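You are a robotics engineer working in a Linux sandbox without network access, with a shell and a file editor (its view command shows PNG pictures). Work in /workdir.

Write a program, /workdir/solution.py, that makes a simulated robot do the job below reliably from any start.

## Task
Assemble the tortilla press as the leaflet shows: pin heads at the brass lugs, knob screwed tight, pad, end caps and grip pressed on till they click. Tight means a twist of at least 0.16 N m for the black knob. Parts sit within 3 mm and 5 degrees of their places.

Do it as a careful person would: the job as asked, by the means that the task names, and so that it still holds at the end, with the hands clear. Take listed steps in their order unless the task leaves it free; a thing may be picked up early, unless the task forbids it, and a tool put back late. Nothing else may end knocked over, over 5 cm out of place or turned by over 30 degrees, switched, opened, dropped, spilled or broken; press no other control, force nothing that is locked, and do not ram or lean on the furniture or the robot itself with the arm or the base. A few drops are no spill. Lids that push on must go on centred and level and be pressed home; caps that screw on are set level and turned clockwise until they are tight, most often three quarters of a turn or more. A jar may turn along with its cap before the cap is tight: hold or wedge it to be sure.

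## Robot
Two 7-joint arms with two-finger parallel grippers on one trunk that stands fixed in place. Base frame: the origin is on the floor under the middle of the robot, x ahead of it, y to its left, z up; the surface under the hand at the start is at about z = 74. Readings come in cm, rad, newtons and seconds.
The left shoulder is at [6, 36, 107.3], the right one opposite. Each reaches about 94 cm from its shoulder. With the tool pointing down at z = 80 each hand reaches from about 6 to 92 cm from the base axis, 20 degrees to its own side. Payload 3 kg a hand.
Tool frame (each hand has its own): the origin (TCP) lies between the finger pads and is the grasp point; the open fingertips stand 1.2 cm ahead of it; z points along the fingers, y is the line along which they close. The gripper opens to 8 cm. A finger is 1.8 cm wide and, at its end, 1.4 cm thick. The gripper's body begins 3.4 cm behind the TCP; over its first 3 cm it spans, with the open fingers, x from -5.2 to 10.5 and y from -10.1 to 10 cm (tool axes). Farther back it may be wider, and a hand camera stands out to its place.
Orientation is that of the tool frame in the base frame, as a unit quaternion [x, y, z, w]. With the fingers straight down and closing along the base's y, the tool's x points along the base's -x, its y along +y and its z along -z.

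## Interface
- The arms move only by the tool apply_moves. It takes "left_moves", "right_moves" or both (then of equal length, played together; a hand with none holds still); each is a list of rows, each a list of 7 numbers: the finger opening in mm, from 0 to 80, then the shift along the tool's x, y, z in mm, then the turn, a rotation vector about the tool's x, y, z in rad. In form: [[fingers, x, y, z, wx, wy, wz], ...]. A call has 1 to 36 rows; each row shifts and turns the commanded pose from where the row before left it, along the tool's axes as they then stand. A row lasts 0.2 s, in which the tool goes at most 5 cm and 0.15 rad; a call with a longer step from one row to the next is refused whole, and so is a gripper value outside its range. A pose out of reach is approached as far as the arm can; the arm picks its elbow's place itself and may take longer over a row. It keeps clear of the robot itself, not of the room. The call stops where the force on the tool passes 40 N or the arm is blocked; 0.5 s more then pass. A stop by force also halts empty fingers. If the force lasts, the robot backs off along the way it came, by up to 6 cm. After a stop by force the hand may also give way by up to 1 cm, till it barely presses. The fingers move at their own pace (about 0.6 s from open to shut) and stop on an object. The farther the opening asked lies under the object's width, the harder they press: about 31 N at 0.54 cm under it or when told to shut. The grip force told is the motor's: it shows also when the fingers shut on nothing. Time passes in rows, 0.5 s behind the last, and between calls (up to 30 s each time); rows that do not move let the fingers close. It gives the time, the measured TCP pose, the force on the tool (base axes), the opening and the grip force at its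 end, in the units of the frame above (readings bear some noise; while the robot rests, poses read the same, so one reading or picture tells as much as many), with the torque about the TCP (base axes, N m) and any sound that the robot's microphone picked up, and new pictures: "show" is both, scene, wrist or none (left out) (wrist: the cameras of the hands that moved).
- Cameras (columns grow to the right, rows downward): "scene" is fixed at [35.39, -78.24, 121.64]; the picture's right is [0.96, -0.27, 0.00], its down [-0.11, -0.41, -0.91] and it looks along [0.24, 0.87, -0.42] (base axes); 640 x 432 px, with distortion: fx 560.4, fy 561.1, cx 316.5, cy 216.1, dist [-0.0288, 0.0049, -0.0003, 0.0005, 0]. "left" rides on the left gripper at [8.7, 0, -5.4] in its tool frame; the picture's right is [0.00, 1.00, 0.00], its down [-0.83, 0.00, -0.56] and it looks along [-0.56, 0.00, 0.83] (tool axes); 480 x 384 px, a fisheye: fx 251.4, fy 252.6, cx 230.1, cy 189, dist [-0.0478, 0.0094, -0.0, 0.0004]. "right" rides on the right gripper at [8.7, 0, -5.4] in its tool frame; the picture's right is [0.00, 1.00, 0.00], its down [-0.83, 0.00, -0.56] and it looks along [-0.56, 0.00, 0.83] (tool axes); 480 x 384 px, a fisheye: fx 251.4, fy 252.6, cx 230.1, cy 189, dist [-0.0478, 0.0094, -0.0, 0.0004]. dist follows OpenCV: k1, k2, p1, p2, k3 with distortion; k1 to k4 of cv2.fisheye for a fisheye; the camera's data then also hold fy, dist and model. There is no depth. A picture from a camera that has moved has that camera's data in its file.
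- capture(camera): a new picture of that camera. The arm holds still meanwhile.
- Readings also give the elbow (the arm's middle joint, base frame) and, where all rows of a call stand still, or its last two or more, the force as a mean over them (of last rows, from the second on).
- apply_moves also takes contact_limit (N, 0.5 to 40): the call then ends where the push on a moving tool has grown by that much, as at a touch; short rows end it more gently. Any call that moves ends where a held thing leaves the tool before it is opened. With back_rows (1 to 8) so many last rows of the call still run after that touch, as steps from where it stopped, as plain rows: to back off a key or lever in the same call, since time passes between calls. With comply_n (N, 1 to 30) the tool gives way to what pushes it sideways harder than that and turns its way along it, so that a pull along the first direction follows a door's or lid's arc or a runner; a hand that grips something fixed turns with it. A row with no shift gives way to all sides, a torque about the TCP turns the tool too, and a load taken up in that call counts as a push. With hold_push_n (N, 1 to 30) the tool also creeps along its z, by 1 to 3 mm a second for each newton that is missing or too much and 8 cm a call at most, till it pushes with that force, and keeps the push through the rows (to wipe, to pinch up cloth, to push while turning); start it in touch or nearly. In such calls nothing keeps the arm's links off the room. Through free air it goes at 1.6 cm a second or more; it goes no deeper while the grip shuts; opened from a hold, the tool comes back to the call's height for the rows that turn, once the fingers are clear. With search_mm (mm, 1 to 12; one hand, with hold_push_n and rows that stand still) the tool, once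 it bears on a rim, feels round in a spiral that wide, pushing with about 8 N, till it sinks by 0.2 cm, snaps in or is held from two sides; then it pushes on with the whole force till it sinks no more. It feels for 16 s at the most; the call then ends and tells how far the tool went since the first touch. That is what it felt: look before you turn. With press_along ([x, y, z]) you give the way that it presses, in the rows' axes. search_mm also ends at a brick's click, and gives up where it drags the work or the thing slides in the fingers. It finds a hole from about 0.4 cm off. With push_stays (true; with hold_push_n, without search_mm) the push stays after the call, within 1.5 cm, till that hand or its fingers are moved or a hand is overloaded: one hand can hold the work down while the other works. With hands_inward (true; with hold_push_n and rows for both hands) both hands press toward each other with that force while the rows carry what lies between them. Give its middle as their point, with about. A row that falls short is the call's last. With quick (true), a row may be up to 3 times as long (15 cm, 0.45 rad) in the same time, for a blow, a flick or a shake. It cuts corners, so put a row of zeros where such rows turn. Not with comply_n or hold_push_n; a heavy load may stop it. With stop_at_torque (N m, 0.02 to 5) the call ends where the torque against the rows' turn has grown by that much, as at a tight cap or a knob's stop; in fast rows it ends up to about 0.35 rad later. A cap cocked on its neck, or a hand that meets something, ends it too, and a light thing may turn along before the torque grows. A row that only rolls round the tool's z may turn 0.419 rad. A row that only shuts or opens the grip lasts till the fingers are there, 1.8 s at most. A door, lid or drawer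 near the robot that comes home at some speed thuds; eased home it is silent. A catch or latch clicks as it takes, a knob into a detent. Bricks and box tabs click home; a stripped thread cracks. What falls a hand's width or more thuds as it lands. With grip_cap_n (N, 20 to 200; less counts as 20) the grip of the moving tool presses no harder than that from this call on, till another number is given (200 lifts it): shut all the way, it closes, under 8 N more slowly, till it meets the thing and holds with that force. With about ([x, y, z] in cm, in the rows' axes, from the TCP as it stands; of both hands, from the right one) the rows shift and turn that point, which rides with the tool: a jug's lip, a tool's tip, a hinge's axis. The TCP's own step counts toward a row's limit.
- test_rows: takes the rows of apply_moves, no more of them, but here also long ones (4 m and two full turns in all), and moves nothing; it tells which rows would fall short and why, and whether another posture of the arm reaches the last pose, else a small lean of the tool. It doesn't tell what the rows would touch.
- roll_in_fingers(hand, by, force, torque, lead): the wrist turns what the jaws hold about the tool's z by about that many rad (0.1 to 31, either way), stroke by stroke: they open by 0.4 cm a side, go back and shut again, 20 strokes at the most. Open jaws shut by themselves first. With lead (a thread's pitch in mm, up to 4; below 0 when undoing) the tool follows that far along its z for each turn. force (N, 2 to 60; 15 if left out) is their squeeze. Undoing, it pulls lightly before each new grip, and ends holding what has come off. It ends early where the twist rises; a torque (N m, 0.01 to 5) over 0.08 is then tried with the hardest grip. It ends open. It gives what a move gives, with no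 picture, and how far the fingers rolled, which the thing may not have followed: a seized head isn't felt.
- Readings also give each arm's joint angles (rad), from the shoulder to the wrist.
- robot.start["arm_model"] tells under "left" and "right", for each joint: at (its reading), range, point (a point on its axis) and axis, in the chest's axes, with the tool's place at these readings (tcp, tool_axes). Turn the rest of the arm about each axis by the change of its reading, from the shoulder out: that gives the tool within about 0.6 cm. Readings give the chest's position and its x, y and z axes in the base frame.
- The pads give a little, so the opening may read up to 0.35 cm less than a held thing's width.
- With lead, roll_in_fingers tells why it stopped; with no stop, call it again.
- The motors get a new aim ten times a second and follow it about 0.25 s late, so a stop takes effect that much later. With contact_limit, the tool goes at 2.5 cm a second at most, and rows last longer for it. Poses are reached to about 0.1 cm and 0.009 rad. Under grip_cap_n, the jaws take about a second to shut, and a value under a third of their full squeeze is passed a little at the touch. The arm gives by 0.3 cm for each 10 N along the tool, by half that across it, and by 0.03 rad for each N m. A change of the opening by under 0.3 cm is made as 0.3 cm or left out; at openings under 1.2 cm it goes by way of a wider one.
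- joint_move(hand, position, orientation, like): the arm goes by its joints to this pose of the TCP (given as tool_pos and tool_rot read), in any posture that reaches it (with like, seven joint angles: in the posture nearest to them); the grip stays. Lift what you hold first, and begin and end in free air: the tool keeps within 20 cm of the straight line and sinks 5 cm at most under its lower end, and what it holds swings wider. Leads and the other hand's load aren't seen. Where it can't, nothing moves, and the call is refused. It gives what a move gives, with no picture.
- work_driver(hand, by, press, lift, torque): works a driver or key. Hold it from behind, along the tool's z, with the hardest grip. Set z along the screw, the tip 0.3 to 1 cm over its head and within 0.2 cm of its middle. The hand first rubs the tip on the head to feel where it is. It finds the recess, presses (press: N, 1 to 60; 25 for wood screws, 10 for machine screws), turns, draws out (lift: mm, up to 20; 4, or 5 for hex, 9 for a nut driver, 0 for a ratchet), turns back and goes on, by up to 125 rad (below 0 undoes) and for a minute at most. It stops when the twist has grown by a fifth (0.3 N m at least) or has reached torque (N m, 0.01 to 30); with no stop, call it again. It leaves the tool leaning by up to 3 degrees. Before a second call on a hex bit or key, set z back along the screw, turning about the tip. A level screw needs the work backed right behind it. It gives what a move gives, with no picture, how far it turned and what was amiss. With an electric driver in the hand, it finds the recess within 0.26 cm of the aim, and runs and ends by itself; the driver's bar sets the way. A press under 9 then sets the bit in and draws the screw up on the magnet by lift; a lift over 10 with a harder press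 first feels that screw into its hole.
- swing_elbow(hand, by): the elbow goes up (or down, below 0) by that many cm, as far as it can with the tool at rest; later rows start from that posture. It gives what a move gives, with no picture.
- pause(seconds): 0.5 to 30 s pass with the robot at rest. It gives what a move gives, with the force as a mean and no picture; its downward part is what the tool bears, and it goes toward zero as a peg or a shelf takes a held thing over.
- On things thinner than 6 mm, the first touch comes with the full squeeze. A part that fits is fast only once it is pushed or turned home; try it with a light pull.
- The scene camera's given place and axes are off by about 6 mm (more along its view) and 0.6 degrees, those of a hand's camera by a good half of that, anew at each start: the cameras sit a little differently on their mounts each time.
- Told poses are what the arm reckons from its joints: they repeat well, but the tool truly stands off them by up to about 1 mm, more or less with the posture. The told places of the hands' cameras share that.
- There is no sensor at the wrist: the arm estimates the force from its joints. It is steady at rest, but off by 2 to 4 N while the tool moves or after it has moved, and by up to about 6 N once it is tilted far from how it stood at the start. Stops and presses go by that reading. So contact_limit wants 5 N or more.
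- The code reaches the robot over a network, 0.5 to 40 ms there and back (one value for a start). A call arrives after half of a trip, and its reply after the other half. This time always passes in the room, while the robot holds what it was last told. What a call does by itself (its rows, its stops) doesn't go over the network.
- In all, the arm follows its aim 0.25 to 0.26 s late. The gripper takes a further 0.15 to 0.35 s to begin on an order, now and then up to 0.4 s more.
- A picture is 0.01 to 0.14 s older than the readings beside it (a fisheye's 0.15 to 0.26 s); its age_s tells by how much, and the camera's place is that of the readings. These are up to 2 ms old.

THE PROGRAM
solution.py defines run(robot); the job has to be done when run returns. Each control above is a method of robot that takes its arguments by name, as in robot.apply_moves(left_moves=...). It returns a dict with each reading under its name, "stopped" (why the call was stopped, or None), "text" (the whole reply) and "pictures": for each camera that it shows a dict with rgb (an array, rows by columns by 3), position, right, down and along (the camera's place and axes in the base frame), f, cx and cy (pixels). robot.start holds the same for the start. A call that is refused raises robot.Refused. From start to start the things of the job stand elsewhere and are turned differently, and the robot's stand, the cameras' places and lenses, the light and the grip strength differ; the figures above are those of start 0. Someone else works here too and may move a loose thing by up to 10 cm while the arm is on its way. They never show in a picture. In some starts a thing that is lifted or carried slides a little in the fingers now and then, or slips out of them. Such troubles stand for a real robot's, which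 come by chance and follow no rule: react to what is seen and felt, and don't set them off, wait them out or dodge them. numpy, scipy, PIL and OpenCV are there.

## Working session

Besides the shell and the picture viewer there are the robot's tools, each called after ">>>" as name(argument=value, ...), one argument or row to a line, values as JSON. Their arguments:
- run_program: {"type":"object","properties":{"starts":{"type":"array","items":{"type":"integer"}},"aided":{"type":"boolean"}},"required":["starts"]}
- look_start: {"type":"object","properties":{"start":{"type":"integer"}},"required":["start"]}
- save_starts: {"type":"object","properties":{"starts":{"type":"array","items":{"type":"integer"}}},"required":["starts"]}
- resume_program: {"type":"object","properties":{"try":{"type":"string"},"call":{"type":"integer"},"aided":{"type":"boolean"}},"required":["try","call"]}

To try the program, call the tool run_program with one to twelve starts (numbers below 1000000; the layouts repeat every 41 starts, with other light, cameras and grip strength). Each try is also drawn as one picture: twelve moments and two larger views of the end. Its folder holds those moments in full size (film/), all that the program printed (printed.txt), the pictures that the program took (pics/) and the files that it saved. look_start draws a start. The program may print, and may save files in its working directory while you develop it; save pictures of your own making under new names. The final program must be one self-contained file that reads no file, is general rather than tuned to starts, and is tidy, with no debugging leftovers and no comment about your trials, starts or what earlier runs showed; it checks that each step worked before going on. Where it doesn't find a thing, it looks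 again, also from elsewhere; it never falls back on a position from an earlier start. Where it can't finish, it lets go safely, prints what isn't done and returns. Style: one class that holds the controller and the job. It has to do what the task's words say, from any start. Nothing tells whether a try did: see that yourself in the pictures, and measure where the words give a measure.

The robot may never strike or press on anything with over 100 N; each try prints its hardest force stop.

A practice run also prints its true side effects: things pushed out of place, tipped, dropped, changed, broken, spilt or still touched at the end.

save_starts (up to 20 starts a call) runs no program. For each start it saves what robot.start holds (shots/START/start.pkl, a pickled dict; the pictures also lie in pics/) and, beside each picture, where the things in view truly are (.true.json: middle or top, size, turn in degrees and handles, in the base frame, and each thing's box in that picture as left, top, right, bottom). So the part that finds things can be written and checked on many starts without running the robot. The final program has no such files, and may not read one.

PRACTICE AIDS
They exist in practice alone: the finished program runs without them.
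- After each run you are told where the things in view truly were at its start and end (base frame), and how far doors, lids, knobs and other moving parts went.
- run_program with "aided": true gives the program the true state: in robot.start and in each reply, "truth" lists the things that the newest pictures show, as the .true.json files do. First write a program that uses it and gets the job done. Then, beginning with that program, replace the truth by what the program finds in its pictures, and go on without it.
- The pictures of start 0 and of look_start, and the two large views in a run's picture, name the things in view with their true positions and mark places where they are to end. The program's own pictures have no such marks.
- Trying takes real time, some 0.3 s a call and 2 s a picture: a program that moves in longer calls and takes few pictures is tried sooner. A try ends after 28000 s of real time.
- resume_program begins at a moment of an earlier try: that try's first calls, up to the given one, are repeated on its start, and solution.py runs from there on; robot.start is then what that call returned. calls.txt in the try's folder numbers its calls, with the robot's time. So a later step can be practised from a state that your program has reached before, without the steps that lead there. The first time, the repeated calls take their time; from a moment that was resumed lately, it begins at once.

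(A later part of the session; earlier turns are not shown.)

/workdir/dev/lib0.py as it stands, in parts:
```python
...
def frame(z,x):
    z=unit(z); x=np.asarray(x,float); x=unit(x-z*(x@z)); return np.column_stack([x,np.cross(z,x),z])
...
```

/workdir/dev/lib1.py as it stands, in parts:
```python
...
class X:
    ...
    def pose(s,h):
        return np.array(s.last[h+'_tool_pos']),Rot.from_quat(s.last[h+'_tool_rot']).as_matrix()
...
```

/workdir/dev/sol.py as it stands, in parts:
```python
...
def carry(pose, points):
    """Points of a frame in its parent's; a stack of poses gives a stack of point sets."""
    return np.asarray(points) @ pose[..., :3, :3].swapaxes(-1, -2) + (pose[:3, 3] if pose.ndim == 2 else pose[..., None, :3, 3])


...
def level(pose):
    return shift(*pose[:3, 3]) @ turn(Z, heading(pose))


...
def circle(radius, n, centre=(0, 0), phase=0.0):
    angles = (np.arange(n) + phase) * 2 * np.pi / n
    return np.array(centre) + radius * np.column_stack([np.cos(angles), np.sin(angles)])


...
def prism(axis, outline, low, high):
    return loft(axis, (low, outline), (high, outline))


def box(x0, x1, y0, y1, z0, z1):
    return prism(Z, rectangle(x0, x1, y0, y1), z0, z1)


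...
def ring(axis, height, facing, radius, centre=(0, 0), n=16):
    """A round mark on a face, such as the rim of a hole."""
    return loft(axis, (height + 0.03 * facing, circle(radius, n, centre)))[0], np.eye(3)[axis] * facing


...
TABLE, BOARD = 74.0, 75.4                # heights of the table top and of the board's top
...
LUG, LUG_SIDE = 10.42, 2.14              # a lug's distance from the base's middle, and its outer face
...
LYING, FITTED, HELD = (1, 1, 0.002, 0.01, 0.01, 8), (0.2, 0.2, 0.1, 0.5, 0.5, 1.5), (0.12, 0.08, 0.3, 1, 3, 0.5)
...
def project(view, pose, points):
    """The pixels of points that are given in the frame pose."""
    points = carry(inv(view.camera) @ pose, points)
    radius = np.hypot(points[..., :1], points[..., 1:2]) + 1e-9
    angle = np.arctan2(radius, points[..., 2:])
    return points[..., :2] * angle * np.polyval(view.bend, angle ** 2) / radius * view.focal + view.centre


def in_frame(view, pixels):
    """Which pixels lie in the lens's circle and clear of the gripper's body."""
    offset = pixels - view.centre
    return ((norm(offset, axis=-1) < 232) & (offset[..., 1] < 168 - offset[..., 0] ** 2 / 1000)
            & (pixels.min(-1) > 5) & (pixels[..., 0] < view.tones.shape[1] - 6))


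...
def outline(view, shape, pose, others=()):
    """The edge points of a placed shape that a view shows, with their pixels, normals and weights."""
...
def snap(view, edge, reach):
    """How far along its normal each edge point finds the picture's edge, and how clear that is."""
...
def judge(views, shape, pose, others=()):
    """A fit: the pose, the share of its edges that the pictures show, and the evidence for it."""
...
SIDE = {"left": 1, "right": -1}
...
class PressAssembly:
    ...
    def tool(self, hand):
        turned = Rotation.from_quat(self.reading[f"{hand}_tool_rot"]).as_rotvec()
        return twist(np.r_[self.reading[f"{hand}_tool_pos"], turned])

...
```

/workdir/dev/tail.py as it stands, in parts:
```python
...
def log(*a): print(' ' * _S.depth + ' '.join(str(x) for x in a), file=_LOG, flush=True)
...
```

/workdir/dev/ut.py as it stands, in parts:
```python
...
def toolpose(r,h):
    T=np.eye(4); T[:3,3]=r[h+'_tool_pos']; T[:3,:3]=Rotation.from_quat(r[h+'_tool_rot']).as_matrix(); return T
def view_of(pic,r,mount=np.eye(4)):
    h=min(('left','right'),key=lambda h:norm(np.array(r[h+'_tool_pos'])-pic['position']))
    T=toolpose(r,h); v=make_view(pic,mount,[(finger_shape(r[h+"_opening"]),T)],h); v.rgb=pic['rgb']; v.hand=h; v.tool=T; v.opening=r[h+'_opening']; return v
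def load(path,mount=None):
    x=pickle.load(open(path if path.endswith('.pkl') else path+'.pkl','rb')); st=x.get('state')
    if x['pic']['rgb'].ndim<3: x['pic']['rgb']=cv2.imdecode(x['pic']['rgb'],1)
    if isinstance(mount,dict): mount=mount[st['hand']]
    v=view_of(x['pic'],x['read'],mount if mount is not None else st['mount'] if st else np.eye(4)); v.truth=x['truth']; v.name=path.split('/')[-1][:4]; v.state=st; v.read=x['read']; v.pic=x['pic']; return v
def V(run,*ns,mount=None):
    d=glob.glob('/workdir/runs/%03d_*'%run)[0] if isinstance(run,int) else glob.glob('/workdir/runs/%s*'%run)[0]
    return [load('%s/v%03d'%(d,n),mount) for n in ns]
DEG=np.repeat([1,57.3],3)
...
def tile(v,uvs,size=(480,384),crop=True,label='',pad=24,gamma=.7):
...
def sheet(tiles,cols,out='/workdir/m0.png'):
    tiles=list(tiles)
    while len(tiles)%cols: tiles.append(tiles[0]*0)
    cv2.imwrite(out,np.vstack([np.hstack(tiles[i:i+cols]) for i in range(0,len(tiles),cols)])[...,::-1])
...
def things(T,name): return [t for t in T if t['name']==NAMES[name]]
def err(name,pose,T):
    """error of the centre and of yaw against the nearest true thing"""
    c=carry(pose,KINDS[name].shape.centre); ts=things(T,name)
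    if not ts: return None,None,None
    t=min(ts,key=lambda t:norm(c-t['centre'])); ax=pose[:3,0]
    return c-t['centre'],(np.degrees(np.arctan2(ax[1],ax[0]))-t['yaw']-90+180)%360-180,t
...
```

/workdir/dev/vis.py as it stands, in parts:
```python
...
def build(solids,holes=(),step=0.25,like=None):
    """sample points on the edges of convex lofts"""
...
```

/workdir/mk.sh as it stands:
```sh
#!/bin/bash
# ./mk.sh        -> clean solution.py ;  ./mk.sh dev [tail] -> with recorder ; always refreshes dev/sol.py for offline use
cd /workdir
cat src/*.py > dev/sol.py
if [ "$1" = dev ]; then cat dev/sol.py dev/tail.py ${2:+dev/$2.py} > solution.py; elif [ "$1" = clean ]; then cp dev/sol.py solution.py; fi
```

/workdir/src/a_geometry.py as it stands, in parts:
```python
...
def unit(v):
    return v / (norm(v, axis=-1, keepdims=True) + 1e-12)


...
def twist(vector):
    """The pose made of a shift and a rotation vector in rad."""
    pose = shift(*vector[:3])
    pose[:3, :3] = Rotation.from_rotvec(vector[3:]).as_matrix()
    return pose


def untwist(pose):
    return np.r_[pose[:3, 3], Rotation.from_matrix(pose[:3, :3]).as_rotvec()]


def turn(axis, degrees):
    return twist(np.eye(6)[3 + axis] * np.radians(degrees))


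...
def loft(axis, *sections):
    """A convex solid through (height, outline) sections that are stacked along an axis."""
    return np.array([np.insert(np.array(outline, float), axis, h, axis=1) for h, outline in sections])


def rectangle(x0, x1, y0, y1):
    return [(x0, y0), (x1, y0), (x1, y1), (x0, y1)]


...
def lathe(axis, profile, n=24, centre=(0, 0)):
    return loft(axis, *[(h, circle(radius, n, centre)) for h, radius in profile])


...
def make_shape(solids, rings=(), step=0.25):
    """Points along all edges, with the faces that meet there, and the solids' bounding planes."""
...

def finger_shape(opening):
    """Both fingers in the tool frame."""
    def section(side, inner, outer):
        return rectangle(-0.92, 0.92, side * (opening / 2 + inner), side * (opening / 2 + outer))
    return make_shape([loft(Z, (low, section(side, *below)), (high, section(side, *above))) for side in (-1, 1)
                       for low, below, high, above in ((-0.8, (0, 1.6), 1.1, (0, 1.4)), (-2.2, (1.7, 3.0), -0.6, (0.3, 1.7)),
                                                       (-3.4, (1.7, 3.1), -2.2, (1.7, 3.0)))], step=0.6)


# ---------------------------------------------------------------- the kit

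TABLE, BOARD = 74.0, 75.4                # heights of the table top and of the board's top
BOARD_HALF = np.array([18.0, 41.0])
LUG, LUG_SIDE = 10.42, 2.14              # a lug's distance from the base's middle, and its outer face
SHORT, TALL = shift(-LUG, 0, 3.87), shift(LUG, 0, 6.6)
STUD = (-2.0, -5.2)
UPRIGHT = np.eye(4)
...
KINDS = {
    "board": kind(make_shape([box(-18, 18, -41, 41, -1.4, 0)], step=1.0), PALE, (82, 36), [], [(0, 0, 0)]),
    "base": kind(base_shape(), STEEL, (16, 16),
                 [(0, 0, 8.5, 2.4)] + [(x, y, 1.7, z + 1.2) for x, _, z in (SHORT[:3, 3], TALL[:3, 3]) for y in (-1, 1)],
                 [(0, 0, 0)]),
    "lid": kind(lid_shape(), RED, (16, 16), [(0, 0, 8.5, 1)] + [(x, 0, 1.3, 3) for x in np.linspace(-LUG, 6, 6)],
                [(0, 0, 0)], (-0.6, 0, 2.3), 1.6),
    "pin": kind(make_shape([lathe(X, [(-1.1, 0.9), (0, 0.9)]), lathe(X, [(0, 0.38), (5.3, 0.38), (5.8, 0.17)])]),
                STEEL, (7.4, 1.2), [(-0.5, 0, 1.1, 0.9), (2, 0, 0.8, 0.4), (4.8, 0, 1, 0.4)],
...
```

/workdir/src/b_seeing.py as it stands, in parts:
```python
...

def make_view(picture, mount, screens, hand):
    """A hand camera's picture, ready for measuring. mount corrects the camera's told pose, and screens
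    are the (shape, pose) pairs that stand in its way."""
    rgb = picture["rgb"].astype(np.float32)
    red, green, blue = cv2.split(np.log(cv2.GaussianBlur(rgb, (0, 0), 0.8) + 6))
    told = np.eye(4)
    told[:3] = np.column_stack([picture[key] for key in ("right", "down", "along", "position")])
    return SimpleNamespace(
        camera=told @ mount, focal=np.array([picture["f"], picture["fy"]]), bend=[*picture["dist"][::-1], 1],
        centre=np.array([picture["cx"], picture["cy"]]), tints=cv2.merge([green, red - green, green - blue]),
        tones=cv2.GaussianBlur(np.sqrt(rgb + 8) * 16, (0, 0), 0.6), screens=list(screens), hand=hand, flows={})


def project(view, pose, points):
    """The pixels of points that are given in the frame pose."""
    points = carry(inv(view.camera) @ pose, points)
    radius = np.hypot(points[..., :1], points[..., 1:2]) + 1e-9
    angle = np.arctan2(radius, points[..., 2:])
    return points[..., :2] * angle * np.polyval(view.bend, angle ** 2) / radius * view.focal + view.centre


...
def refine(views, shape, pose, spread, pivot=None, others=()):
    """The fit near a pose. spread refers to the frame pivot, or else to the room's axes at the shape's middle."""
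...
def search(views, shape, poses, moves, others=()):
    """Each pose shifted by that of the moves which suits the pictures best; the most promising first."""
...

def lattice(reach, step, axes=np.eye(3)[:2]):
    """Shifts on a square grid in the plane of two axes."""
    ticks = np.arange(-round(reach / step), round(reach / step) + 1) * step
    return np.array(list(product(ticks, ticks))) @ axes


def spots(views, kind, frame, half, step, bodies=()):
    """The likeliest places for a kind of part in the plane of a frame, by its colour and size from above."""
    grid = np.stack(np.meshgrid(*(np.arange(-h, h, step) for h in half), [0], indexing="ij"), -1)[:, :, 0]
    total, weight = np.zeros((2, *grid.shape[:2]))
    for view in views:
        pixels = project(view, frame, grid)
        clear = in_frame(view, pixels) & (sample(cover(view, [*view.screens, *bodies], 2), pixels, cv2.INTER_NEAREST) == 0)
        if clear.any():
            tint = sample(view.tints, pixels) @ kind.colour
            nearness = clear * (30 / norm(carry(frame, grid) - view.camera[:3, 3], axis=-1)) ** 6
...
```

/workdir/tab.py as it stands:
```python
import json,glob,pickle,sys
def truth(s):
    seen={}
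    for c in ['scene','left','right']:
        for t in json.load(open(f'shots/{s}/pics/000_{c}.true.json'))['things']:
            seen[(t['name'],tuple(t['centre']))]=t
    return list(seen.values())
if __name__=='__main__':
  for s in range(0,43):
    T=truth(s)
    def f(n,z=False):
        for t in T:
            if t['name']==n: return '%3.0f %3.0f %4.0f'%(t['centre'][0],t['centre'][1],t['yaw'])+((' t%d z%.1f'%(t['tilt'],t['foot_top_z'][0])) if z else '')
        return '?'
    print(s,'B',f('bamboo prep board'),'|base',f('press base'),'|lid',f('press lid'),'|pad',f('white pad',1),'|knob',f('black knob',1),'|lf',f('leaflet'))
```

```bash
cd /workdir; python3 - <<'E'
import re
p='src/a_geometry.py'; s=open(p).read()
old=s[s.index('def finger_shape'):s.index('# ---------------------------------------------------------------- the kit')]
new='''def finger_shape(opening):
    """Both fingers in the tool frame."""
    def section(side, inner, outer):
        return rectangle(-0.9, 0.9, side * (opening / 2 + inner), side * (opening / 2 + outer))
    pieces = (-0.65, (0, 1.45), 0.85, (0, 1.45)), (-2.2, (1.7, 3), -0.6, (0.7, 1.7)), (-3.4, (1.7, 3.1), -2.2, (1.7, 3))
    return make_shape([loft(Z, (low, section(side, *below)), (high, section(side, *above)))
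                       for side in (-1, 1) for low, below, high, above in pieces], step=0.6)


# The edges of the open fingers that stand out best in the hand's own camera.
FINGER_EDGES = make_shape([], [(np.array(ends) * [1, side, 1], unit(np.array([1, 0, -1]))) for side in (-1, 1) for ends in (
    [(0.9, 4.12, 0.84), (0.9, 5.31, 0.84)], [(0.9, 4.91, -0.49), (0.9, 4.91, 0.69)], [(0.9, 5.42, -0.44), (0.9, 5.42, 0.69)],
    [(-0.86, 4.12, -0.64), (-0.86, 4.72, -0.64)], [(-0.66, 4.82, -0.64), (0.7, 4.82, -0.64)])])


'''
s=s.replace(old,new); open(p,'w').write(s)
p='src/b_seeing.py'; s=open(p).read()
old=s[s.index('def make_view'):s.index('def project')]
new='''def make_view(picture, camera, screens, hand):
    """A hand camera's picture, ready for measuring. screens are the (shape, pose) pairs that stand in its way."""
    rgb = picture["rgb"].astype(np.float32)
    red, green, blue = cv2.split(np.log(cv2.GaussianBlur(rgb, (0, 0), 0.8) + 6))
    return SimpleNamespace(
        camera=camera, focal=np.array([picture["f"], picture["fy"]]), bend=[*picture["dist"][::-1], 1],
        centre=np.array([picture["cx"], picture["cy"]]), tints=cv2.merge([green, red - green, green - blue]),
        tones=cv2.GaussianBlur(np.sqrt(rgb + 8) * 16, (0, 0), 0.6), screens=list(screens), hand=hand, flows={})


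'''
s=s.replace(old,new)
s=s.replace('''def lattice(reach, step, axes=np.eye(3)[:2]):
    """Shifts on a square grid in the plane of two axes."""
    ticks = np.arange(-round(reach / step), round(reach / step) + 1) * step
    return np.array(list(product(ticks, ticks))) @ axes
''','''def lattice(reach, step, axes=np.eye(3)[:2]):
    """Shifts on a grid that some axes span."""
    ticks = np.arange(-round(reach / step), round(reach / step) + 1) * step
    return np.array(list(product(ticks, repeat=len(axes)))) @ axes


def fit_mount(picture, tool, hand):
    """How a camera truly sits in its tool's frame, judged by where it shows the open fingers."""
    told = np.eye(4)
    told[:3] = np.column_stack([picture[key] for key in ("right", "down", "along", "position")])
    views = [make_view(picture, inv(tool) @ told, [], hand)]
    rough = search(views, FINGER_EDGES, [UPRIGHT], lattice(1.3, 0.1, np.diag([1, 0.7, 1.1])))[0]
    fit = refine(views, FINGER_EDGES, rough, (0.3, 0.3, 0.3, 0.25, 0.25, 0.25), views[0].camera)
    return SimpleNamespace(pose=inv(fit.pose) @ views[0].camera, share=fit.share)
''')
open(p,'w').write(s)
p='dev/ut.py'; s=open(p).read()
s=s.replace('''def view_of(pic,r,mount=np.eye(4)):
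    h=min(('left','right'),key=lambda h:norm(np.array(r[h+'_tool_pos'])-pic['position']))
    T=toolpose(r,h); v=make_view(pic,mount,[(finger_shape(r[h+"_opening"]),T)],h)''','''def view_of(pic,r,mount=None):
    h=min(('left','right'),key=lambda h:norm(np.array(r[h+'_tool_pos'])-pic['position']))
    T=toolpose(r,h)
    if mount is None: mount=fit_mount(pic,T,h).pose
    v=make_view(pic,T@mount,[(finger_shape(r[h+"_opening"]),T)],h)''')
old=s[s.index('def load'):s.index('def V(')]
new='''_M={}
def raw(path):
    x=pickle.load(open(path if path.endswith('.pkl') else path+'.pkl','rb'))
    if x['pic']['rgb'].ndim<3: x['pic']['rgb']=cv2.imdecode(x['pic']['rgb'],1)
    return x
def load(path,mount=None):
    x=raw(path); st=x.get('state'); h=st['hand']; d=path.rsplit('/',1)[0]; mount=st['mount']
    if norm(mount[:3,3])<3:
        if (d,h) not in _M:
            y=raw(d+'/v00%d'%(1+(h=='right'))); _M[d,h]=fit_mount(y['pic'],toolpose(y['read'],h),h).pose
        mount=_M[d,h]
    v=view_of(x['pic'],x['read'],mount); v.truth=x['truth']; v.name=path.split('/')[-1][:4]; v.state=st; v.read=x['read']; v.pic=x['pic']; return v
'''
s=s.replace(old,new); open(p,'w').write(s)
E
./mk.sh lib; cat > /tmp/r7.py <<'E'
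from ut import *
CAM=twist([8.65,0,-5.36,*np.radians([-26.8,-26.8,87.08])])
r=[];t=time.time()
for s in range(43):
    x=pickle.load(open(f'/workdir/shots/{s}/start.pkl','rb'))
    for h in SIDE:
        f=fit_mount(x['pictures'][h],toolpose(x,h),h); r.append([s,f.share,*untwist(inv(CAM)@f.pose)*DEG])
r=np.array(r); print(time.time()-t); print(r[r[:,1].argsort()[:8]]); print(r.mean(0),r.std(0),abs(r).max(0))
E
./py /tmp/r7.py
```

```text
7.8106067180633545
[[26.    0.45 -0.13 -0.2  -0.29  0.08 -0.1  -0.1 ]
 [35.    0.53 -0.57 -0.08 -0.44  0.01  0.03 -0.02]
 [25.    0.6   0.28 -0.09  0.24  0.    0.08 -0.03]
 [34.    0.62 -0.13  0.31 -0.04  0.09 -0.   -0.11]
 [28.    0.63  0.09  0.2  -0.28  0.01  0.04  0.02]
 [ 8.    0.63 -0.06  0.03 -0.46  0.05  0.06  0.05]
 [25.    0.64  0.08 -0.12 -0.25 -0.    0.01  0.03]
 [13.    0.64  0.13  0.22 -0.24  0.08 -0.06 -0.05]]
[21.    0.72  0.02  0.09  0.01  0.01  0.01  0.  ] [12.41  0.06  0.21  0.23  0.44  0.07  0.06  0.09] [42.    0.83  0.57  0.54  1.52  0.15  0.15  0.22]
```

```bash
cd /workdir; python3 - <<'E'
p='src/a_geometry.py'; s=open(p).read()
s=s.replace("lathe(X, [(-1.1, 0.9), (0, 0.9)])","lathe(X, [(-1.1, 0.8), (-1, 0.9), (0, 0.9)])")
open(p,'w').write(s)
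E
./mk.sh lib; cat > /tmp/r8.py <<'E'
from ut import *
ts=[]
for run in ('024_start38','025_start38','025_start3'):
    for f in sorted(glob.glob('runs/%s/v*.pkl'%run)):
        st=pickle.load(open(f,'rb'))['state']
        if not st['held']: continue
        v=load(f); name,h,hold=st['held']; K=KINDS[name]; tool=v.tool
        g=min(K.grasps,key=lambda g:norm(untwist(hold@g)))
        start=inv(g)
        guesses=[tool@turn(Y,p)@start for p in range(-12,13,3)]
        slid=search([v],K.shape,guesses,lattice(.9,.1,tool[:3,[X,Z]].T))
        out=[]
        for sp in ((0.3,0.08,0.3,1,3,0.5),):
            fs=[refine([v],K.shape,p,sp,tool) for p in [tool@start]+slid[:3]]
            b=max(fs,key=lambda f:f.evidence); e,dy,t=err(name,b.pose,v.truth)
            out.append('%.2f %s err(tool) %s tilt %s'%(b.share,untwist(inv(tool)@b.pose@g)*DEG,None if e is None else tool[:3,:3].T@e,t and t['tilt']))
        print(run[:3],run[9:],v.name,name,*out)
E
./py /tmp/r8.py
```

```text
024 38 v020 lid 0.61 [-0.29 -0.    1.02 -0.19 -0.57  0.06] err(tool) [-0.03 -0.02  0.02] tilt 1
024 38 v021 lid 0.62 [-0.3  -0.    1.04 -0.22 -0.46  0.07] err(tool) [-0.03 -0.01  0.03] tilt 0
024 38 v032 pin 0.61 [ 0.37 -0.01 -0.07  0.01 -0.57  0.01] err(tool) [ 0.05  0.03 -0.11] tilt 90
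024 38 v033 pin 0.57 [ 0.35 -0.01 -0.07  0.01 -0.76 -0.03] err(tool) [ 0.05  0.05 -0.08] tilt 94
024 38 v034 pin 0.59 [ 0.23  0.   -0.06  0.01  1.83  0.07] err(tool) [-0.17  0.07 -0.06] tilt 93
024 38 v035 pin 0.46 [ 0.09  0.01 -0.   -0.01  1.89  0.  ] err(tool) [-0.26 -0.07  0.05] tilt 93
024 38 v036 pin 0.60 [ 0.38 -0.   -0.15  0.01  2.16  0.02] err(tool) [ 0.05  0.04 -0.11] tilt 93
024 38 v037 pin 0.57 [ 0.3   0.   -0.11 -0.02  2.11 -0.08] err(tool) [ 0.05  0.04 -0.08] tilt 93
024 38 v038 pin 0.62 [ 0.34  0.   -0.15 -0.01  3.11 -0.06] err(tool) [ 0.04  0.06 -0.09] tilt 94
024 38 v039 pin 0.49 [ 0.05  0.01 -0.08 -0.03  8.59 -0.03] err(tool) [-0.17  0.06  0.17] tilt 95
024 38 v040 pin 0.51 [ 0.32  0.01 -0.16 -0.05  5.25 -0.11] err(tool) [ 0.03  0.04 -0.04] tilt 95
024 38 v041 pin 0.39 [-0.85  0.01  0.89 -0.05 -0.53 -0.02] err(tool) [-1.13 -0.02  0.64] tilt 95
024 38 v061 pin 0.59 [ 0.25  0.    0.01 -0.   -0.57 -0.  ] err(tool) [-0.04  0.02 -0.08] tilt 90
024 38 v062 pin 0.56 [ 0.26 -0.01 -0.01  0.01 -0.6  -0.01] err(tool) [-0.01  0.04 -0.17] tilt 93
024 38 v063 pin 0.57 [ 0.27 -0.   -0.05  0.01  1.78  0.05] err(tool) [ 0.04  0.05 -0.01] tilt 95
024 38 v064 pin 0.48 [ 0.18  0.01 -0.04 -0.01  6.42 -0.01] err(tool) [-0.03  0.07  0.08] tilt 96
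024 38 v065 pin 0.58 [ 0.22 -0.   -0.09  0.01  4.3   0.03] err(tool) [-0.08  0.02 -0.1 ] tilt 95
024 38 v066 pin 0.41 [ 0.07 -0.    0.01  0.01  0.98  0.03] err(tool) [-0.17 -0.09 -0.17] tilt 95
024 38 v067 pin 0.59 [ 0.26 -0.   -0.16  0.05  6.47  0.13] err(tool) [ 0.05  0.01 -0.04] tilt 96
024 38 v068 pin 0.60 [ 0.21  0.   -0.19 -0.03  5.48 -0.06] err(tool) [ 0.03  0.05 -0.12] tilt 96
024 38 v069 pin 0.54 [ 0.16  0.   -0.16  0.    4.14  0.03] err(tool) [ 0.03  0.03 -0.18] tilt 95
024 38 v070 pin 0.50 [ 0.22  0.01 -0.18 -0.01  2.95  0.  ] err(tool) [ 0.01  0.06 -0.15] tilt 94
024 38 v071 pin 0.45 [ 0.06  0.01 -0.07 -0.03  3.22 -0.12] err(tool) [-0.09  0.02 -0.06] tilt 93
024 38 v077 pin 0.58 [ 0.34  0.   -0.26  0.01  4.75  0.03] err(tool) [ 0.14  0.03 -0.2 ] tilt 94
024 38 v078 pin 0.58 [ 0.16  0.   -0.15 -0.02  3.71 -0.07] err(tool) [-0.03  0.03 -0.1 ] tilt 92
024 38 v079 pin 0.54 [ 0.12  0.01 -0.15 -0.02  4.77 -0.03] err(tool) [-0.05  0.09  0.  ] tilt 93
024 38 v080 pin 0.48 [ 0.05  0.01 -0.11 -0.02  5.42 -0.04] err(tool) [-0.14  0.01 -0.01] tilt 92
024 38 v081 pin 0.56 [ 0.07  0.01 -0.1  -0.01  5.14 -0.02] err(tool) [-0.1   0.08 -0.04] tilt 96
024 38 v082 pin 0.47 [-0.07  0.01 -0.06 -0.03  5.44 -0.05] err(tool) [-0.29 -0.04  0.04] tilt 96
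024 38 v083 pin 0.56 [ 0.02  0.01 -0.21  0.01  4.57  0.05] err(tool) [ 0.19  0.02 -0.15] tilt 95
024 38 v084 pin 0.56 [ 0.09  0.   -0.22 -0.   -0.28 -0.02] err(tool) [ 0.2   0.03 -0.44] tilt 90
024 38 v085 pin 0.49 [-0.27  0.01 -0.06 -0.03  4.06 -0.06] err(tool) [-0.11  0.03 -0.06] tilt 91
024 38 v086 pin 0.54 [-0.06  0.01 -0.18 -0.01  5.58  0.  ] err(tool) [ 0.05  0.06 -0.11] tilt 91
024 38 v087 pin 0.48 [-0.11  0.   -0.16 -0.    7.08 -0.  ] err(tool) [ 0.04  0.03 -0.01] tilt 91
024 38 v093 cap 0.71 [-0.1   0.01  0.16  0.    1.06  0.02] err(tool) [-0.24  0.03  0.17] tilt 89
024 38 v094 cap 0.70 [-0.13  0.01  0.18 -0.03  0.44  0.03] err(tool) [-0.3  -0.05  0.13] tilt 90
024 38 v095 cap 0.76 [-0.22  0.02  0.25  0.01 -0.1   0.  ] err(tool) [-0.46  0.03  0.24] tilt 89
024 38 v096 cap 0.66 [-0.05  0.01  0.14  0.02  0.96 -0.02] err(tool) [-0.22 -0.05  0.05] tilt 89
024 38 v097 cap 0.70 [-0.09  0.01  0.16  0.02  0.55  0.  ] err(tool) [-0.25  0.07  0.08] tilt 89
024 38 v098 cap 0.71 [-0.12  0.01  0.18  0.01  0.18  0.  ] err(tool) [-0.24  0.02  0.11] tilt 89
024 38 v099 cap 0.39 [-0.93  0.01  0.41 -0.03 12.32 -0.02] err(tool) [-0.97  0.07  0.32] tilt 88
024 38 v100 cap 0.74 [-0.21  0.01  0.25  0.01 -0.32 -0.02] err(tool) [-0.44  0.07  0.23] tilt 89
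024 38 v101 cap 0.67 [-0.03  0.01  0.13  0.01  1.12 -0.01] err(tool) [-0.15 -0.02  0.04] tilt 89
024 38 v102 cap 0.71 [-0.09  0.01  0.16  0.    0.62  0.01] err(tool) [-0.26  0.05  0.08] tilt 89
024 38 v103 cap 0.72 [-0.13  0.01  0.19 -0.    0.    0.02] err(tool) [-0.21  0.02  0.15] tilt 90
025 38 v023 lid 0.66 [-0.4   0.02 -0.01  0.18 -0.06  0.11] err(tool) [-0.06  0.07 -0.01] tilt 0
025 38 v024 lid 0.64 [-0.4   0.01  0.02 -0.01 -0.04  0.17] err(tool) [-0.04 -0.02  0.07] tilt 0
025 38 v030 pin 0.60 [-0.1  -0.   -0.09  0.    2.09  0.04] err(tool) [ 0.05  0.06 -0.11] tilt 93
025 38 v031 pin 0.62 [-0.05 -0.   -0.14 -0.    2.64 -0.03] err(tool) [ 0.07  0.03 -0.09] tilt 94
025 38 v032 pin 0.60 [-0.13  0.   -0.09  0.    3.16  0.02] err(tool) [-0.    0.04 -0.12] tilt 94
025 38 v033 pin 0.50 [-0.01 -0.01 -0.15 -0.    2.94 -0.06] err(tool) [ 0.07 -0.07 -0.15] tilt 94
025 38 v034 pin 0.59 [-0.11 -0.   -0.1   0.    2.75  0.03] err(tool) [ 0.05  0.04 -0.16] tilt 94
025 38 v035 pin 0.62 [-0.04  0.   -0.15 -0.02  3.17 -0.06] err(tool) [ 0.07  0.07 -0.1 ] tilt 93
025 38 v036 pin 0.59 [-0.18  0.   -0.05 -0.01  3.03 -0.01] err(tool) [-0.11  0.04 -0.05] tilt 94
025 38 v037 pin 0.50 [-0.02 -0.   -0.13 -0.01  3.09 -0.05] err(tool) [ 0.06 -0.03 -0.11] tilt 94
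025 38 v038 pin 0.59 [-0.11 -0.   -0.1   0.    2.85  0.03] err(tool) [-0.    0.05 -0.12] tilt 94
025 38 v039 pin 0.58 [-0.13  0.01 -0.1  -0.03  3.28 -0.08] err(tool) [-0.02  0.11 -0.1 ] tilt 91
025 38 v040 pin 0.46 [-0.09 -0.   -0.11  0.02  3.04  0.11] err(tool) [ 0.07 -0.   -0.09] tilt 90
025 38 v046 pin 0.58 [-0.03  0.02 -0.06 -0.02 -0.46 -0.25] err(tool) [-0.02  0.05 -0.11] tilt 90
025 38 v047 pin 0.60 [ 0.02  0.02 -0.1  -0.03 -0.4  -0.24] err(tool) [-0.01  0.02 -0.14] tilt 90
025 3 v020 lid 0.68 [-0.11 -0.01 -0.05 -0.2   0.06  0.3 ] err(tool) [-0.03  0.02 -0.01] tilt 0
025 3 v021 lid 0.66 [-0.12  0.   -0.06 -0.13  0.11  0.22] err(tool) [-0.11  0.03 -0.03] tilt 0
025 3 v027 pin 0.60 [ 0.12  0.02 -0.11 -0.01 -0.62 -0.3 ] err(tool) [ 0.06 -0.   -0.15] tilt 89
025 3 v028 pin 0.54 [ 0.1   0.02 -0.1  -0.02 -0.59 -0.27] err(tool) [ 0.01 -0.04 -0.16] tilt 91
025 3 v029 pin 0.56 [ 0.06  0.01 -0.06  0.01 -2.29 -0.15] err(tool) [-0.12 -0.04 -0.06] tilt 89
025 3 v030 pin 0.53 [ 0.08  0.   -0.07 -0.   -1.38 -0.04] err(tool) [-0.   -0.03  0.01] tilt 90
025 3 v031 pin 0.48 [ 0.14  0.   -0.1  -0.   -2.07 -0.  ] err(tool) [ 0.07 -0.03 -0.13] tilt 89
025 3 v037 cap 0.76 [-0.21  0.    0.05  0.07  1.    0.02] err(tool) [-0.15  0.    0.02] tilt 90
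025 3 v038 cap 0.66 [-0.19 -0.    0.03  0.07  1.05  0.02] err(tool) [-0.17 -0.04  0.07] tilt 90
025 3 v039 cap 0.32 [ 0.93  0.01  0.13 -0.04  3.62  0.  ] err(tool) [ 0.95 -0.04  0.15] tilt 89
025 3 v046 pad 0.83 [ 0.01 -0.   -0.07  0.05  0.61  0.02] err(tool) [-0.09  0.02 -0.02] tilt 0
025 3 v047 pad 0.86 [ 0.02  0.   -0.08  0.12  0.26  0.02] err(tool) [-0.15  0.04 -0.06] tilt 0
025 3 v053 knob 0.39 [-0.61 -0.01  0.59 -0.06  3.07  0.  ] err(tool) [-0.68 -0.01  0.62] tilt 1
025 3 v054 knob 0.44 [-0.72 -0.01  0.42 -0.04 -5.04  0.01] err(tool) [-0.89  0.03  0.42] tilt 2
```

```bash
cd /workdir; cat > dev/dims.py <<'E'
from ut import *
def groups(name,runs,maxd=22,rest=0):
    """[(pose, views)] of a loose part, by true place"""
    G={}
    for run in runs:
        for f in sorted(glob.glob('runs/%s/v*.pkl'%run)):
            x=pickle.load(open(f,'rb')); st=x['state']
            if not x['truth'] or (st['held'] and st['held'][0]==name): continue
            for t in things(x['truth'],name):
                if norm(np.array(t['centre'])-x['pic']['position'])>maxd: continue
                cands=[p for n,p in st['loose'] if n==name] if name!='base' else [st['press']] if st['press'] is not None and not st['fitted'] else []
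                cands=[p for p in cands if norm(carry(p,KINDS[name].shape.centre)[:2]-t['centre'][:2])<.7 and p[2,2]>.9]
                if not cands: continue
                v=load(f)
                if st['held']: v.screens.append((KINDS[st['held'][0]].shape,v.tool@st['held'][2]))
                if not in_frame(v,project(v,UPRIGHT,np.array(t['centre']))): continue
                P=level(cands[0]); P[2,3]=BOARD+KINDS[name].rests[0][2,3]
                G.setdefault((run[4:],tuple(t['centre']),t['yaw']),[P,[]])[1].append(v)
    return list(G.values())
def fit(build,d0,G,free_z=False,its=(3,3,2,2,2,2)):
    names=list(d0); d=np.array([d0[k] for k in names],float); n=len(d)
    mk=lambda d: build(**dict(zip(names,d)))
    for g in G: g[0]=refine(g[1],mk(d),g[0],LYING).pose
    for reach in its:
        S=mk(d); Sd=[mk(d+e) for e in np.eye(n)*1e-5]; N=n+3*len(G); H=np.diag(np.r_[[1/.2**2]*n,[1]*3*len(G)]); b=np.zeros(N); b[:n]=-(d-[d0[k] for k in names])/.2**2
        key={tuple(p):i for i,p in enumerate(S.points)}
        for gi,(P,vs) in enumerate(G):
            for v in vs:
                e=outline(v,S,P)
                if len(e.points)<5: continue
                ix=[key[tuple(p)] for p in e.points]; off,cl=snap(v,e,reach)
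                J=[((project(v,P,s.points[ix])-e.pixels)*e.normals).sum(1)/1e-5 if len(s.points)==len(S.points) else 0*off for s in Sd]+[((project(v,P@twist(np.eye(6)[k]*1e-5),e.points)-e.pixels)*e.normals).sum(1)/1e-5 for k in(0,1,5)]
                J=np.array(J).T; w=cl*e.weights/12/(1+(off*4/reach)**2); I=np.r_[:n,n+3*gi:n+3*gi+3]; H[np.ix_(I,I)]+=J.T*w@J; b[I]+=J.T*w@off
        x=np.linalg.solve(H,b); d+=x[:n]
        for gi,g in enumerate(G): u=x[n+3*gi:n+3*gi+3]; g[0]=g[0]@twist([u[0],u[1],0,0,0,u[2]])
    sd=np.sqrt(np.diag(np.linalg.inv(H)))[:n]
    print(' '.join('%s=%.2f(%+.2f,%.2f)'%(k,x,x-d0[k],s) for k,x,s in zip(names,d,sd)),'| groups',len(G),'views',sum(len(g[1]) for g in G))
    return mk(d)
def overlay(S,G,n=8,size=(380,300),cols=4):
    al=sorted(((norm(v.camera[:3,3]-P[:3,3]),i,P,v) for P,vs in G for i,v in enumerate(vs)),key=lambda a:a[0]); al=al[:3*n:3] if len(al)>=3*n else al[:n]
    return [tile(v,outline(v,S,P).pixels,size=size,pad=10,label='%.2f'%judge([v],S,P).share) for _,_,P,v in al]
RUNS=('024_start38','025_start38','025_start3')
E
cat > /tmp/r9.py <<'E'
from dims import *
G=groups('pin',RUNS)
S=fit(lambda h,c,rc,R,r,l,L,rt,z: make_shape([s+[0,0,z] for s in (lathe(X,[(-h,rc),(-h+c,R),(0,R)]),lathe(X,[(0,r),(l,r),(L,rt)]))]),dict(h=1.1,c=.1,rc=.8,R=.9,r=.38,l=5.3,L=5.8,rt=.17,z=0),G)
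ts=overlay(S,G,8)
G=groups('cap',RUNS)
S=fit(lambda R,l,r,z: make_shape([prism(X,circle(R,6),-l,l)+[0,0,z]],[ring(X,l,1,r,(0,z))],.15),dict(R=.924,l=.9,r=.4,z=0),G)
ts+=overlay(S,G,4)
G=groups('knob',RUNS)
S=fit(lambda a,R,b,h,rt,r: make_shape([lathe(Z,[(a,R),(b,R),(h,rt)]),lathe(Z,[(0,r),(a,r)])]),dict(a=.7,R=1.57,b=2.55,h=2.8,rt=1.35,r=1),G)
ts+=overlay(S,G,4)
sheet(ts,4)
E
./py /tmp/r9.py
```

```text
h=1.14(+0.04,0.03) c=0.14(+0.04,0.08) rc=0.78(-0.02,0.03) R=0.89(-0.01,0.01) r=0.35(-0.03,0.01) l=5.34(+0.04,0.11) L=5.76(-0.04,0.06) rt=0.18(+0.01,0.05) z=0.02(+0.02,0.02) | groups 7 views 41
R=0.88(-0.04,0.00) l=0.87(-0.03,0.00) r=0.41(+0.01,0.03) z=0.08(+0.08,0.01) | groups 7 views 55
a=0.93(+0.23,0.09) R=1.54(-0.03,0.02) b=2.65(+0.10,0.08) h=2.86(+0.06,0.06) rt=1.41(+0.06,0.04) r=1.00(+0.00,0.20) | groups 1 views 3
```

View /workdir/m0.png

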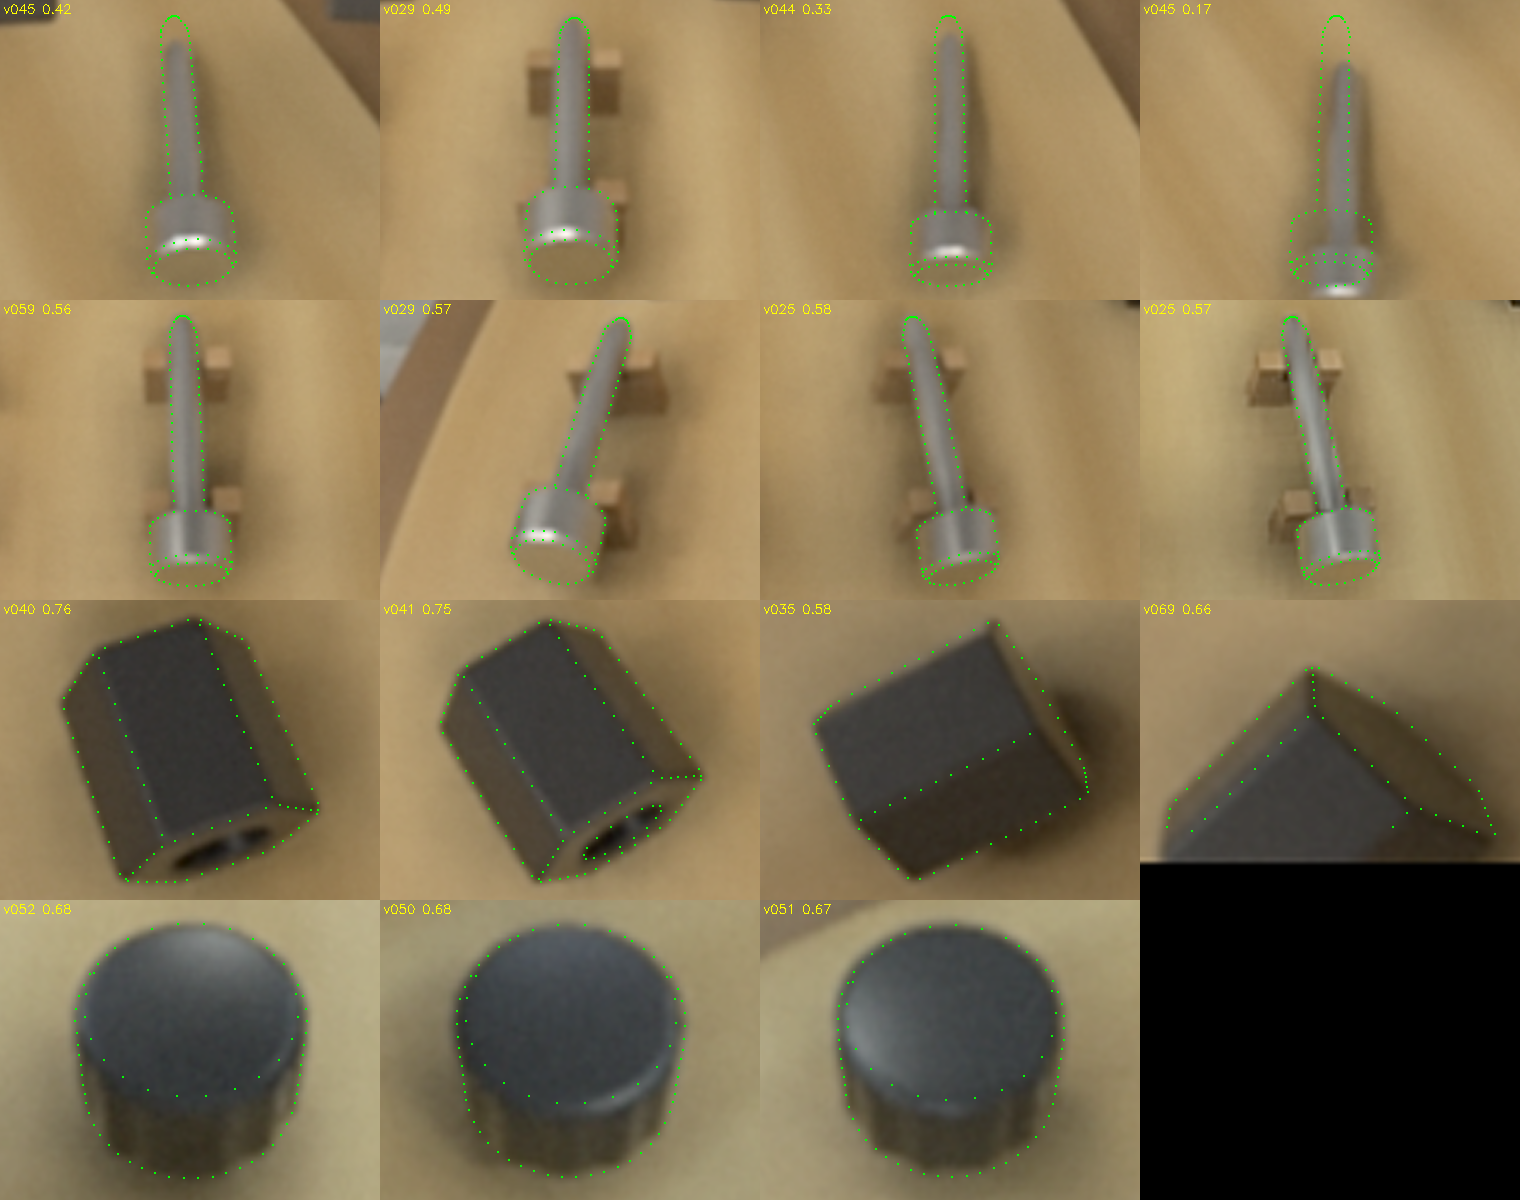

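```bash
cd /workdir; cat > /tmp/r10.py <<'E'
from dims import *
for t in truth(3): print({k:t[k] for k in t if k in('name','centre','size','top')})
G=groups('pad',RUNS)
S=fit(lambda l,w,i,h,a,z: make_shape([s+[0,0,z] for s in(box(-l,l,-w,w,a,h),box(-l,l,-w,-i,0,a),box(-l,l,i,w,0,a))],step=.2),dict(l=1.5,w=1.15,i=.85,h=1.8,a=1.25,z=0),G)
ts=overlay(S,G,4)
G=groups('lever',RUNS,30)
S=fit(lambda a,b,w,h,c,r,hole,z: make_shape([s+[0,0,z] for s in(box(-a,b,-w,w,-h,h),lathe(X,[(-c,.3),(-c+.4,r),(-a,r)]))],[ring(Y,side*w,side,hole,(LUG,z)) for side in(-1,1)]),dict(a=7.4,b=11.4,w=.8,h=.8,c=11.4,r=.55,hole=.43,z=0),G)
ts+=overlay(S,G,4)
G=groups('grip',RUNS,30)
S=fit(lambda R,l,r,z: make_shape([prism(X,circle(R,8,phase=.5),-l,l)+[0,0,z]],[ring(X,l,1,r,(0,z))]),dict(R=1.407,l=4.25,r=.6,z=0),G)
ts+=overlay(S,G,4)
G=groups('lid',RUNS,30)
def lid(R,h,R2,h2,rl,w,top,nt,tl,t0,t1,sx,sy,sh,r1,r2,rt,hz):
    solids = [lathe(Z, [(0, R), (h, R)], 72), lathe(Z, [(h, R2), (h2, R2)], 72),
              box(-rl, rl, -w, w, h2, top), box(-LUG + tl, -rl, -w, w, 1.0, nt),
              box(-LUG - tl, -LUG + tl, -w, w, t0, t1), lathe(Z, [(h2, 0.3), (sh, 0.3)], 16, (sx,sy))]
    solids += [box(x - 0.22, x + 0.22, -w, w, top, rt) for x in (r1, r2)]
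    return make_shape(solids, [ring(Y, side * w, side, 0.43, (-LUG, hz)) for side in (-1, 1)])
S=fit(lid,dict(R=8.5,h=.8,R2=7.5,h2=.95,rl=7,w=.8,top=2.73,nt=2.18,tl=1.07,t0=.38,t1=2.52,sx=-2,sy=-5.2,sh=2.05,r1=-2.33,r2=1.35,rt=3,hz=1.45),G)
ts+=overlay(S,G,4)
sheet(ts,4)
G=groups('base',RUNS,30)
def base(R,z0,z1,Rp,zp,L,hw,yi,yo,zs,zt,br,bw,bt,hr):
    solids = [lathe(Z, [(z0, R), (z1, R)], 72), box(L - bw, L + bw, -yi, yi, br, bt)]
    rings = [ring(Z, zp, 1, Rp, n=72)]
    for x, z in ((-L,zs), (L,zt)):
        solids.append(box(np.sign(x) * 8, x + np.sign(x) * hw, -yo, yo, z0, br))
        arch = [(x - hw, br), (x + hw, br), *circle(hw, 24, (x, z))[:13]]
        for side in (-1, 1):
            solids.append(prism(Y, arch, side * yi, side * yo))
            rings += [ring(Y, side * yo, side, hr, (x, z)), ring(Y, side * yi, -side, hr, (x, z))]
    return make_shape(solids, rings)
S=fit(base,dict(R=8.5,z0=1.2,z1=2.35,Rp=8.23,zp=2.37,L=10.42,hw=1.2,yi=.86,yo=2.14,zs=3.87,zt=6.6,br=2.15,bw=.75,bt=5.77,hr=.43),G)
E
./py /tmp/r10.py
```

```text
{'name': 'press base', 'centre': [63.3, -6.3, 79.3], 'size': [17.0, 23.2, 7.8]}
{'name': 'press lid', 'centre': [64.2, 13.8, 76.9], 'size': [17.0, 20.0, 3.0]}
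{'name': 'press lever', 'centre': [62.4, -41.8, 76.2], 'size': [1.6, 1.6, 22.8]}
{'name': 'steel pin', 'centre': [49.1, -27.8, 77.0], 'size': [1.8, 1.8, 6.9]}
{'name': 'steel pin', 'centre': [55.6, -27.7, 77.0], 'size': [1.8, 1.8, 6.9]}
{'name': 'white pad', 'centre': [47.2, 1.6, 76.3], 'size': [2.3, 3.0, 1.8]}
{'name': 'black knob', 'centre': [46.9, 21.2, 76.8], 'size': [3.2, 3.2, 2.8]}
{'name': 'wooden grip', 'centre': [69.1, -34.7, 76.7], 'size': [2.6, 2.6, 8.5]}
{'name': 'black end cap', 'centre': [64.6, -21.4, 76.2], 'size': [1.6, 1.8, 1.8]}
{'name': 'black end cap', 'centre': [70.7, -26.8, 76.2], 'size': [1.6, 1.8, 1.8]}
{'name': 'bamboo prep board', 'centre': [61.3, -6.3, 75.5], 'size': [82.0, 36.0, 3.1]}
l=1.50(+0.00,0.01) w=1.15(+0.00,0.20) i=0.86(+0.01,0.04) h=1.74(-0.06,0.03) a=1.20(-0.05,0.05) z=0.04(+0.04,0.03) | groups 3 views 31
a=7.40(+0.00,0.12) b=11.45(+0.05,0.12) w=0.78(-0.02,0.01) h=0.69(-0.11,0.05) c=11.45(+0.05,0.12) r=0.53(-0.02,0.02) hole=0.44(+0.01,0.19) z=-0.07(-0.07,0.05) | groups 3 views 11
R=1.39(-0.02,0.01) l=4.23(-0.02,0.01) r=0.60(+0.00,0.20) z=0.00(+0.00,0.01) | groups 2 views 23
R=8.44(-0.06,0.01) h=0.80(-0.00,0.02) R2=7.41(-0.09,0.01) h2=1.04(+0.09,0.03) rl=6.96(-0.04,0.03) w=0.81(+0.01,0.01) top=2.80(+0.07,0.05) nt=2.17(-0.01,0.17) tl=1.10(+0.03,0.03) t0=0.38(-0.00,0.20) t1=2.25(-0.27,0.05) sx=-2.00(-0.00,0.04) sy=-5.20(-0.00,0.03) sh=2.19(+0.14,0.07) r1=-2.33(-0.00,0.03) r2=1.34(-0.01,0.03) rt=3.05(+0.05,0.04) hz=1.45(+0.00,0.20) | groups 2 views 9
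R=8.49(-0.01,0.00) z0=1.27(+0.07,0.03) z1=2.19(-0.16,0.01) Rp=8.23(-0.00,0.01) zp=2.45(+0.08,0.01) L=10.39(-0.03,0.01) hw=1.17(-0.03,0.01) yi=0.86(-0.00,0.01) yo=2.12(-0.02,0.01) zs=3.99(+0.12,0.03) zt=6.72(+0.12,0.02) br=2.16(+0.01,0.04) bw=0.74(-0.01,0.03) bt=5.81(+0.04,0.04) hr=0.45(+0.02,0.04) | groups 6 views 41
```

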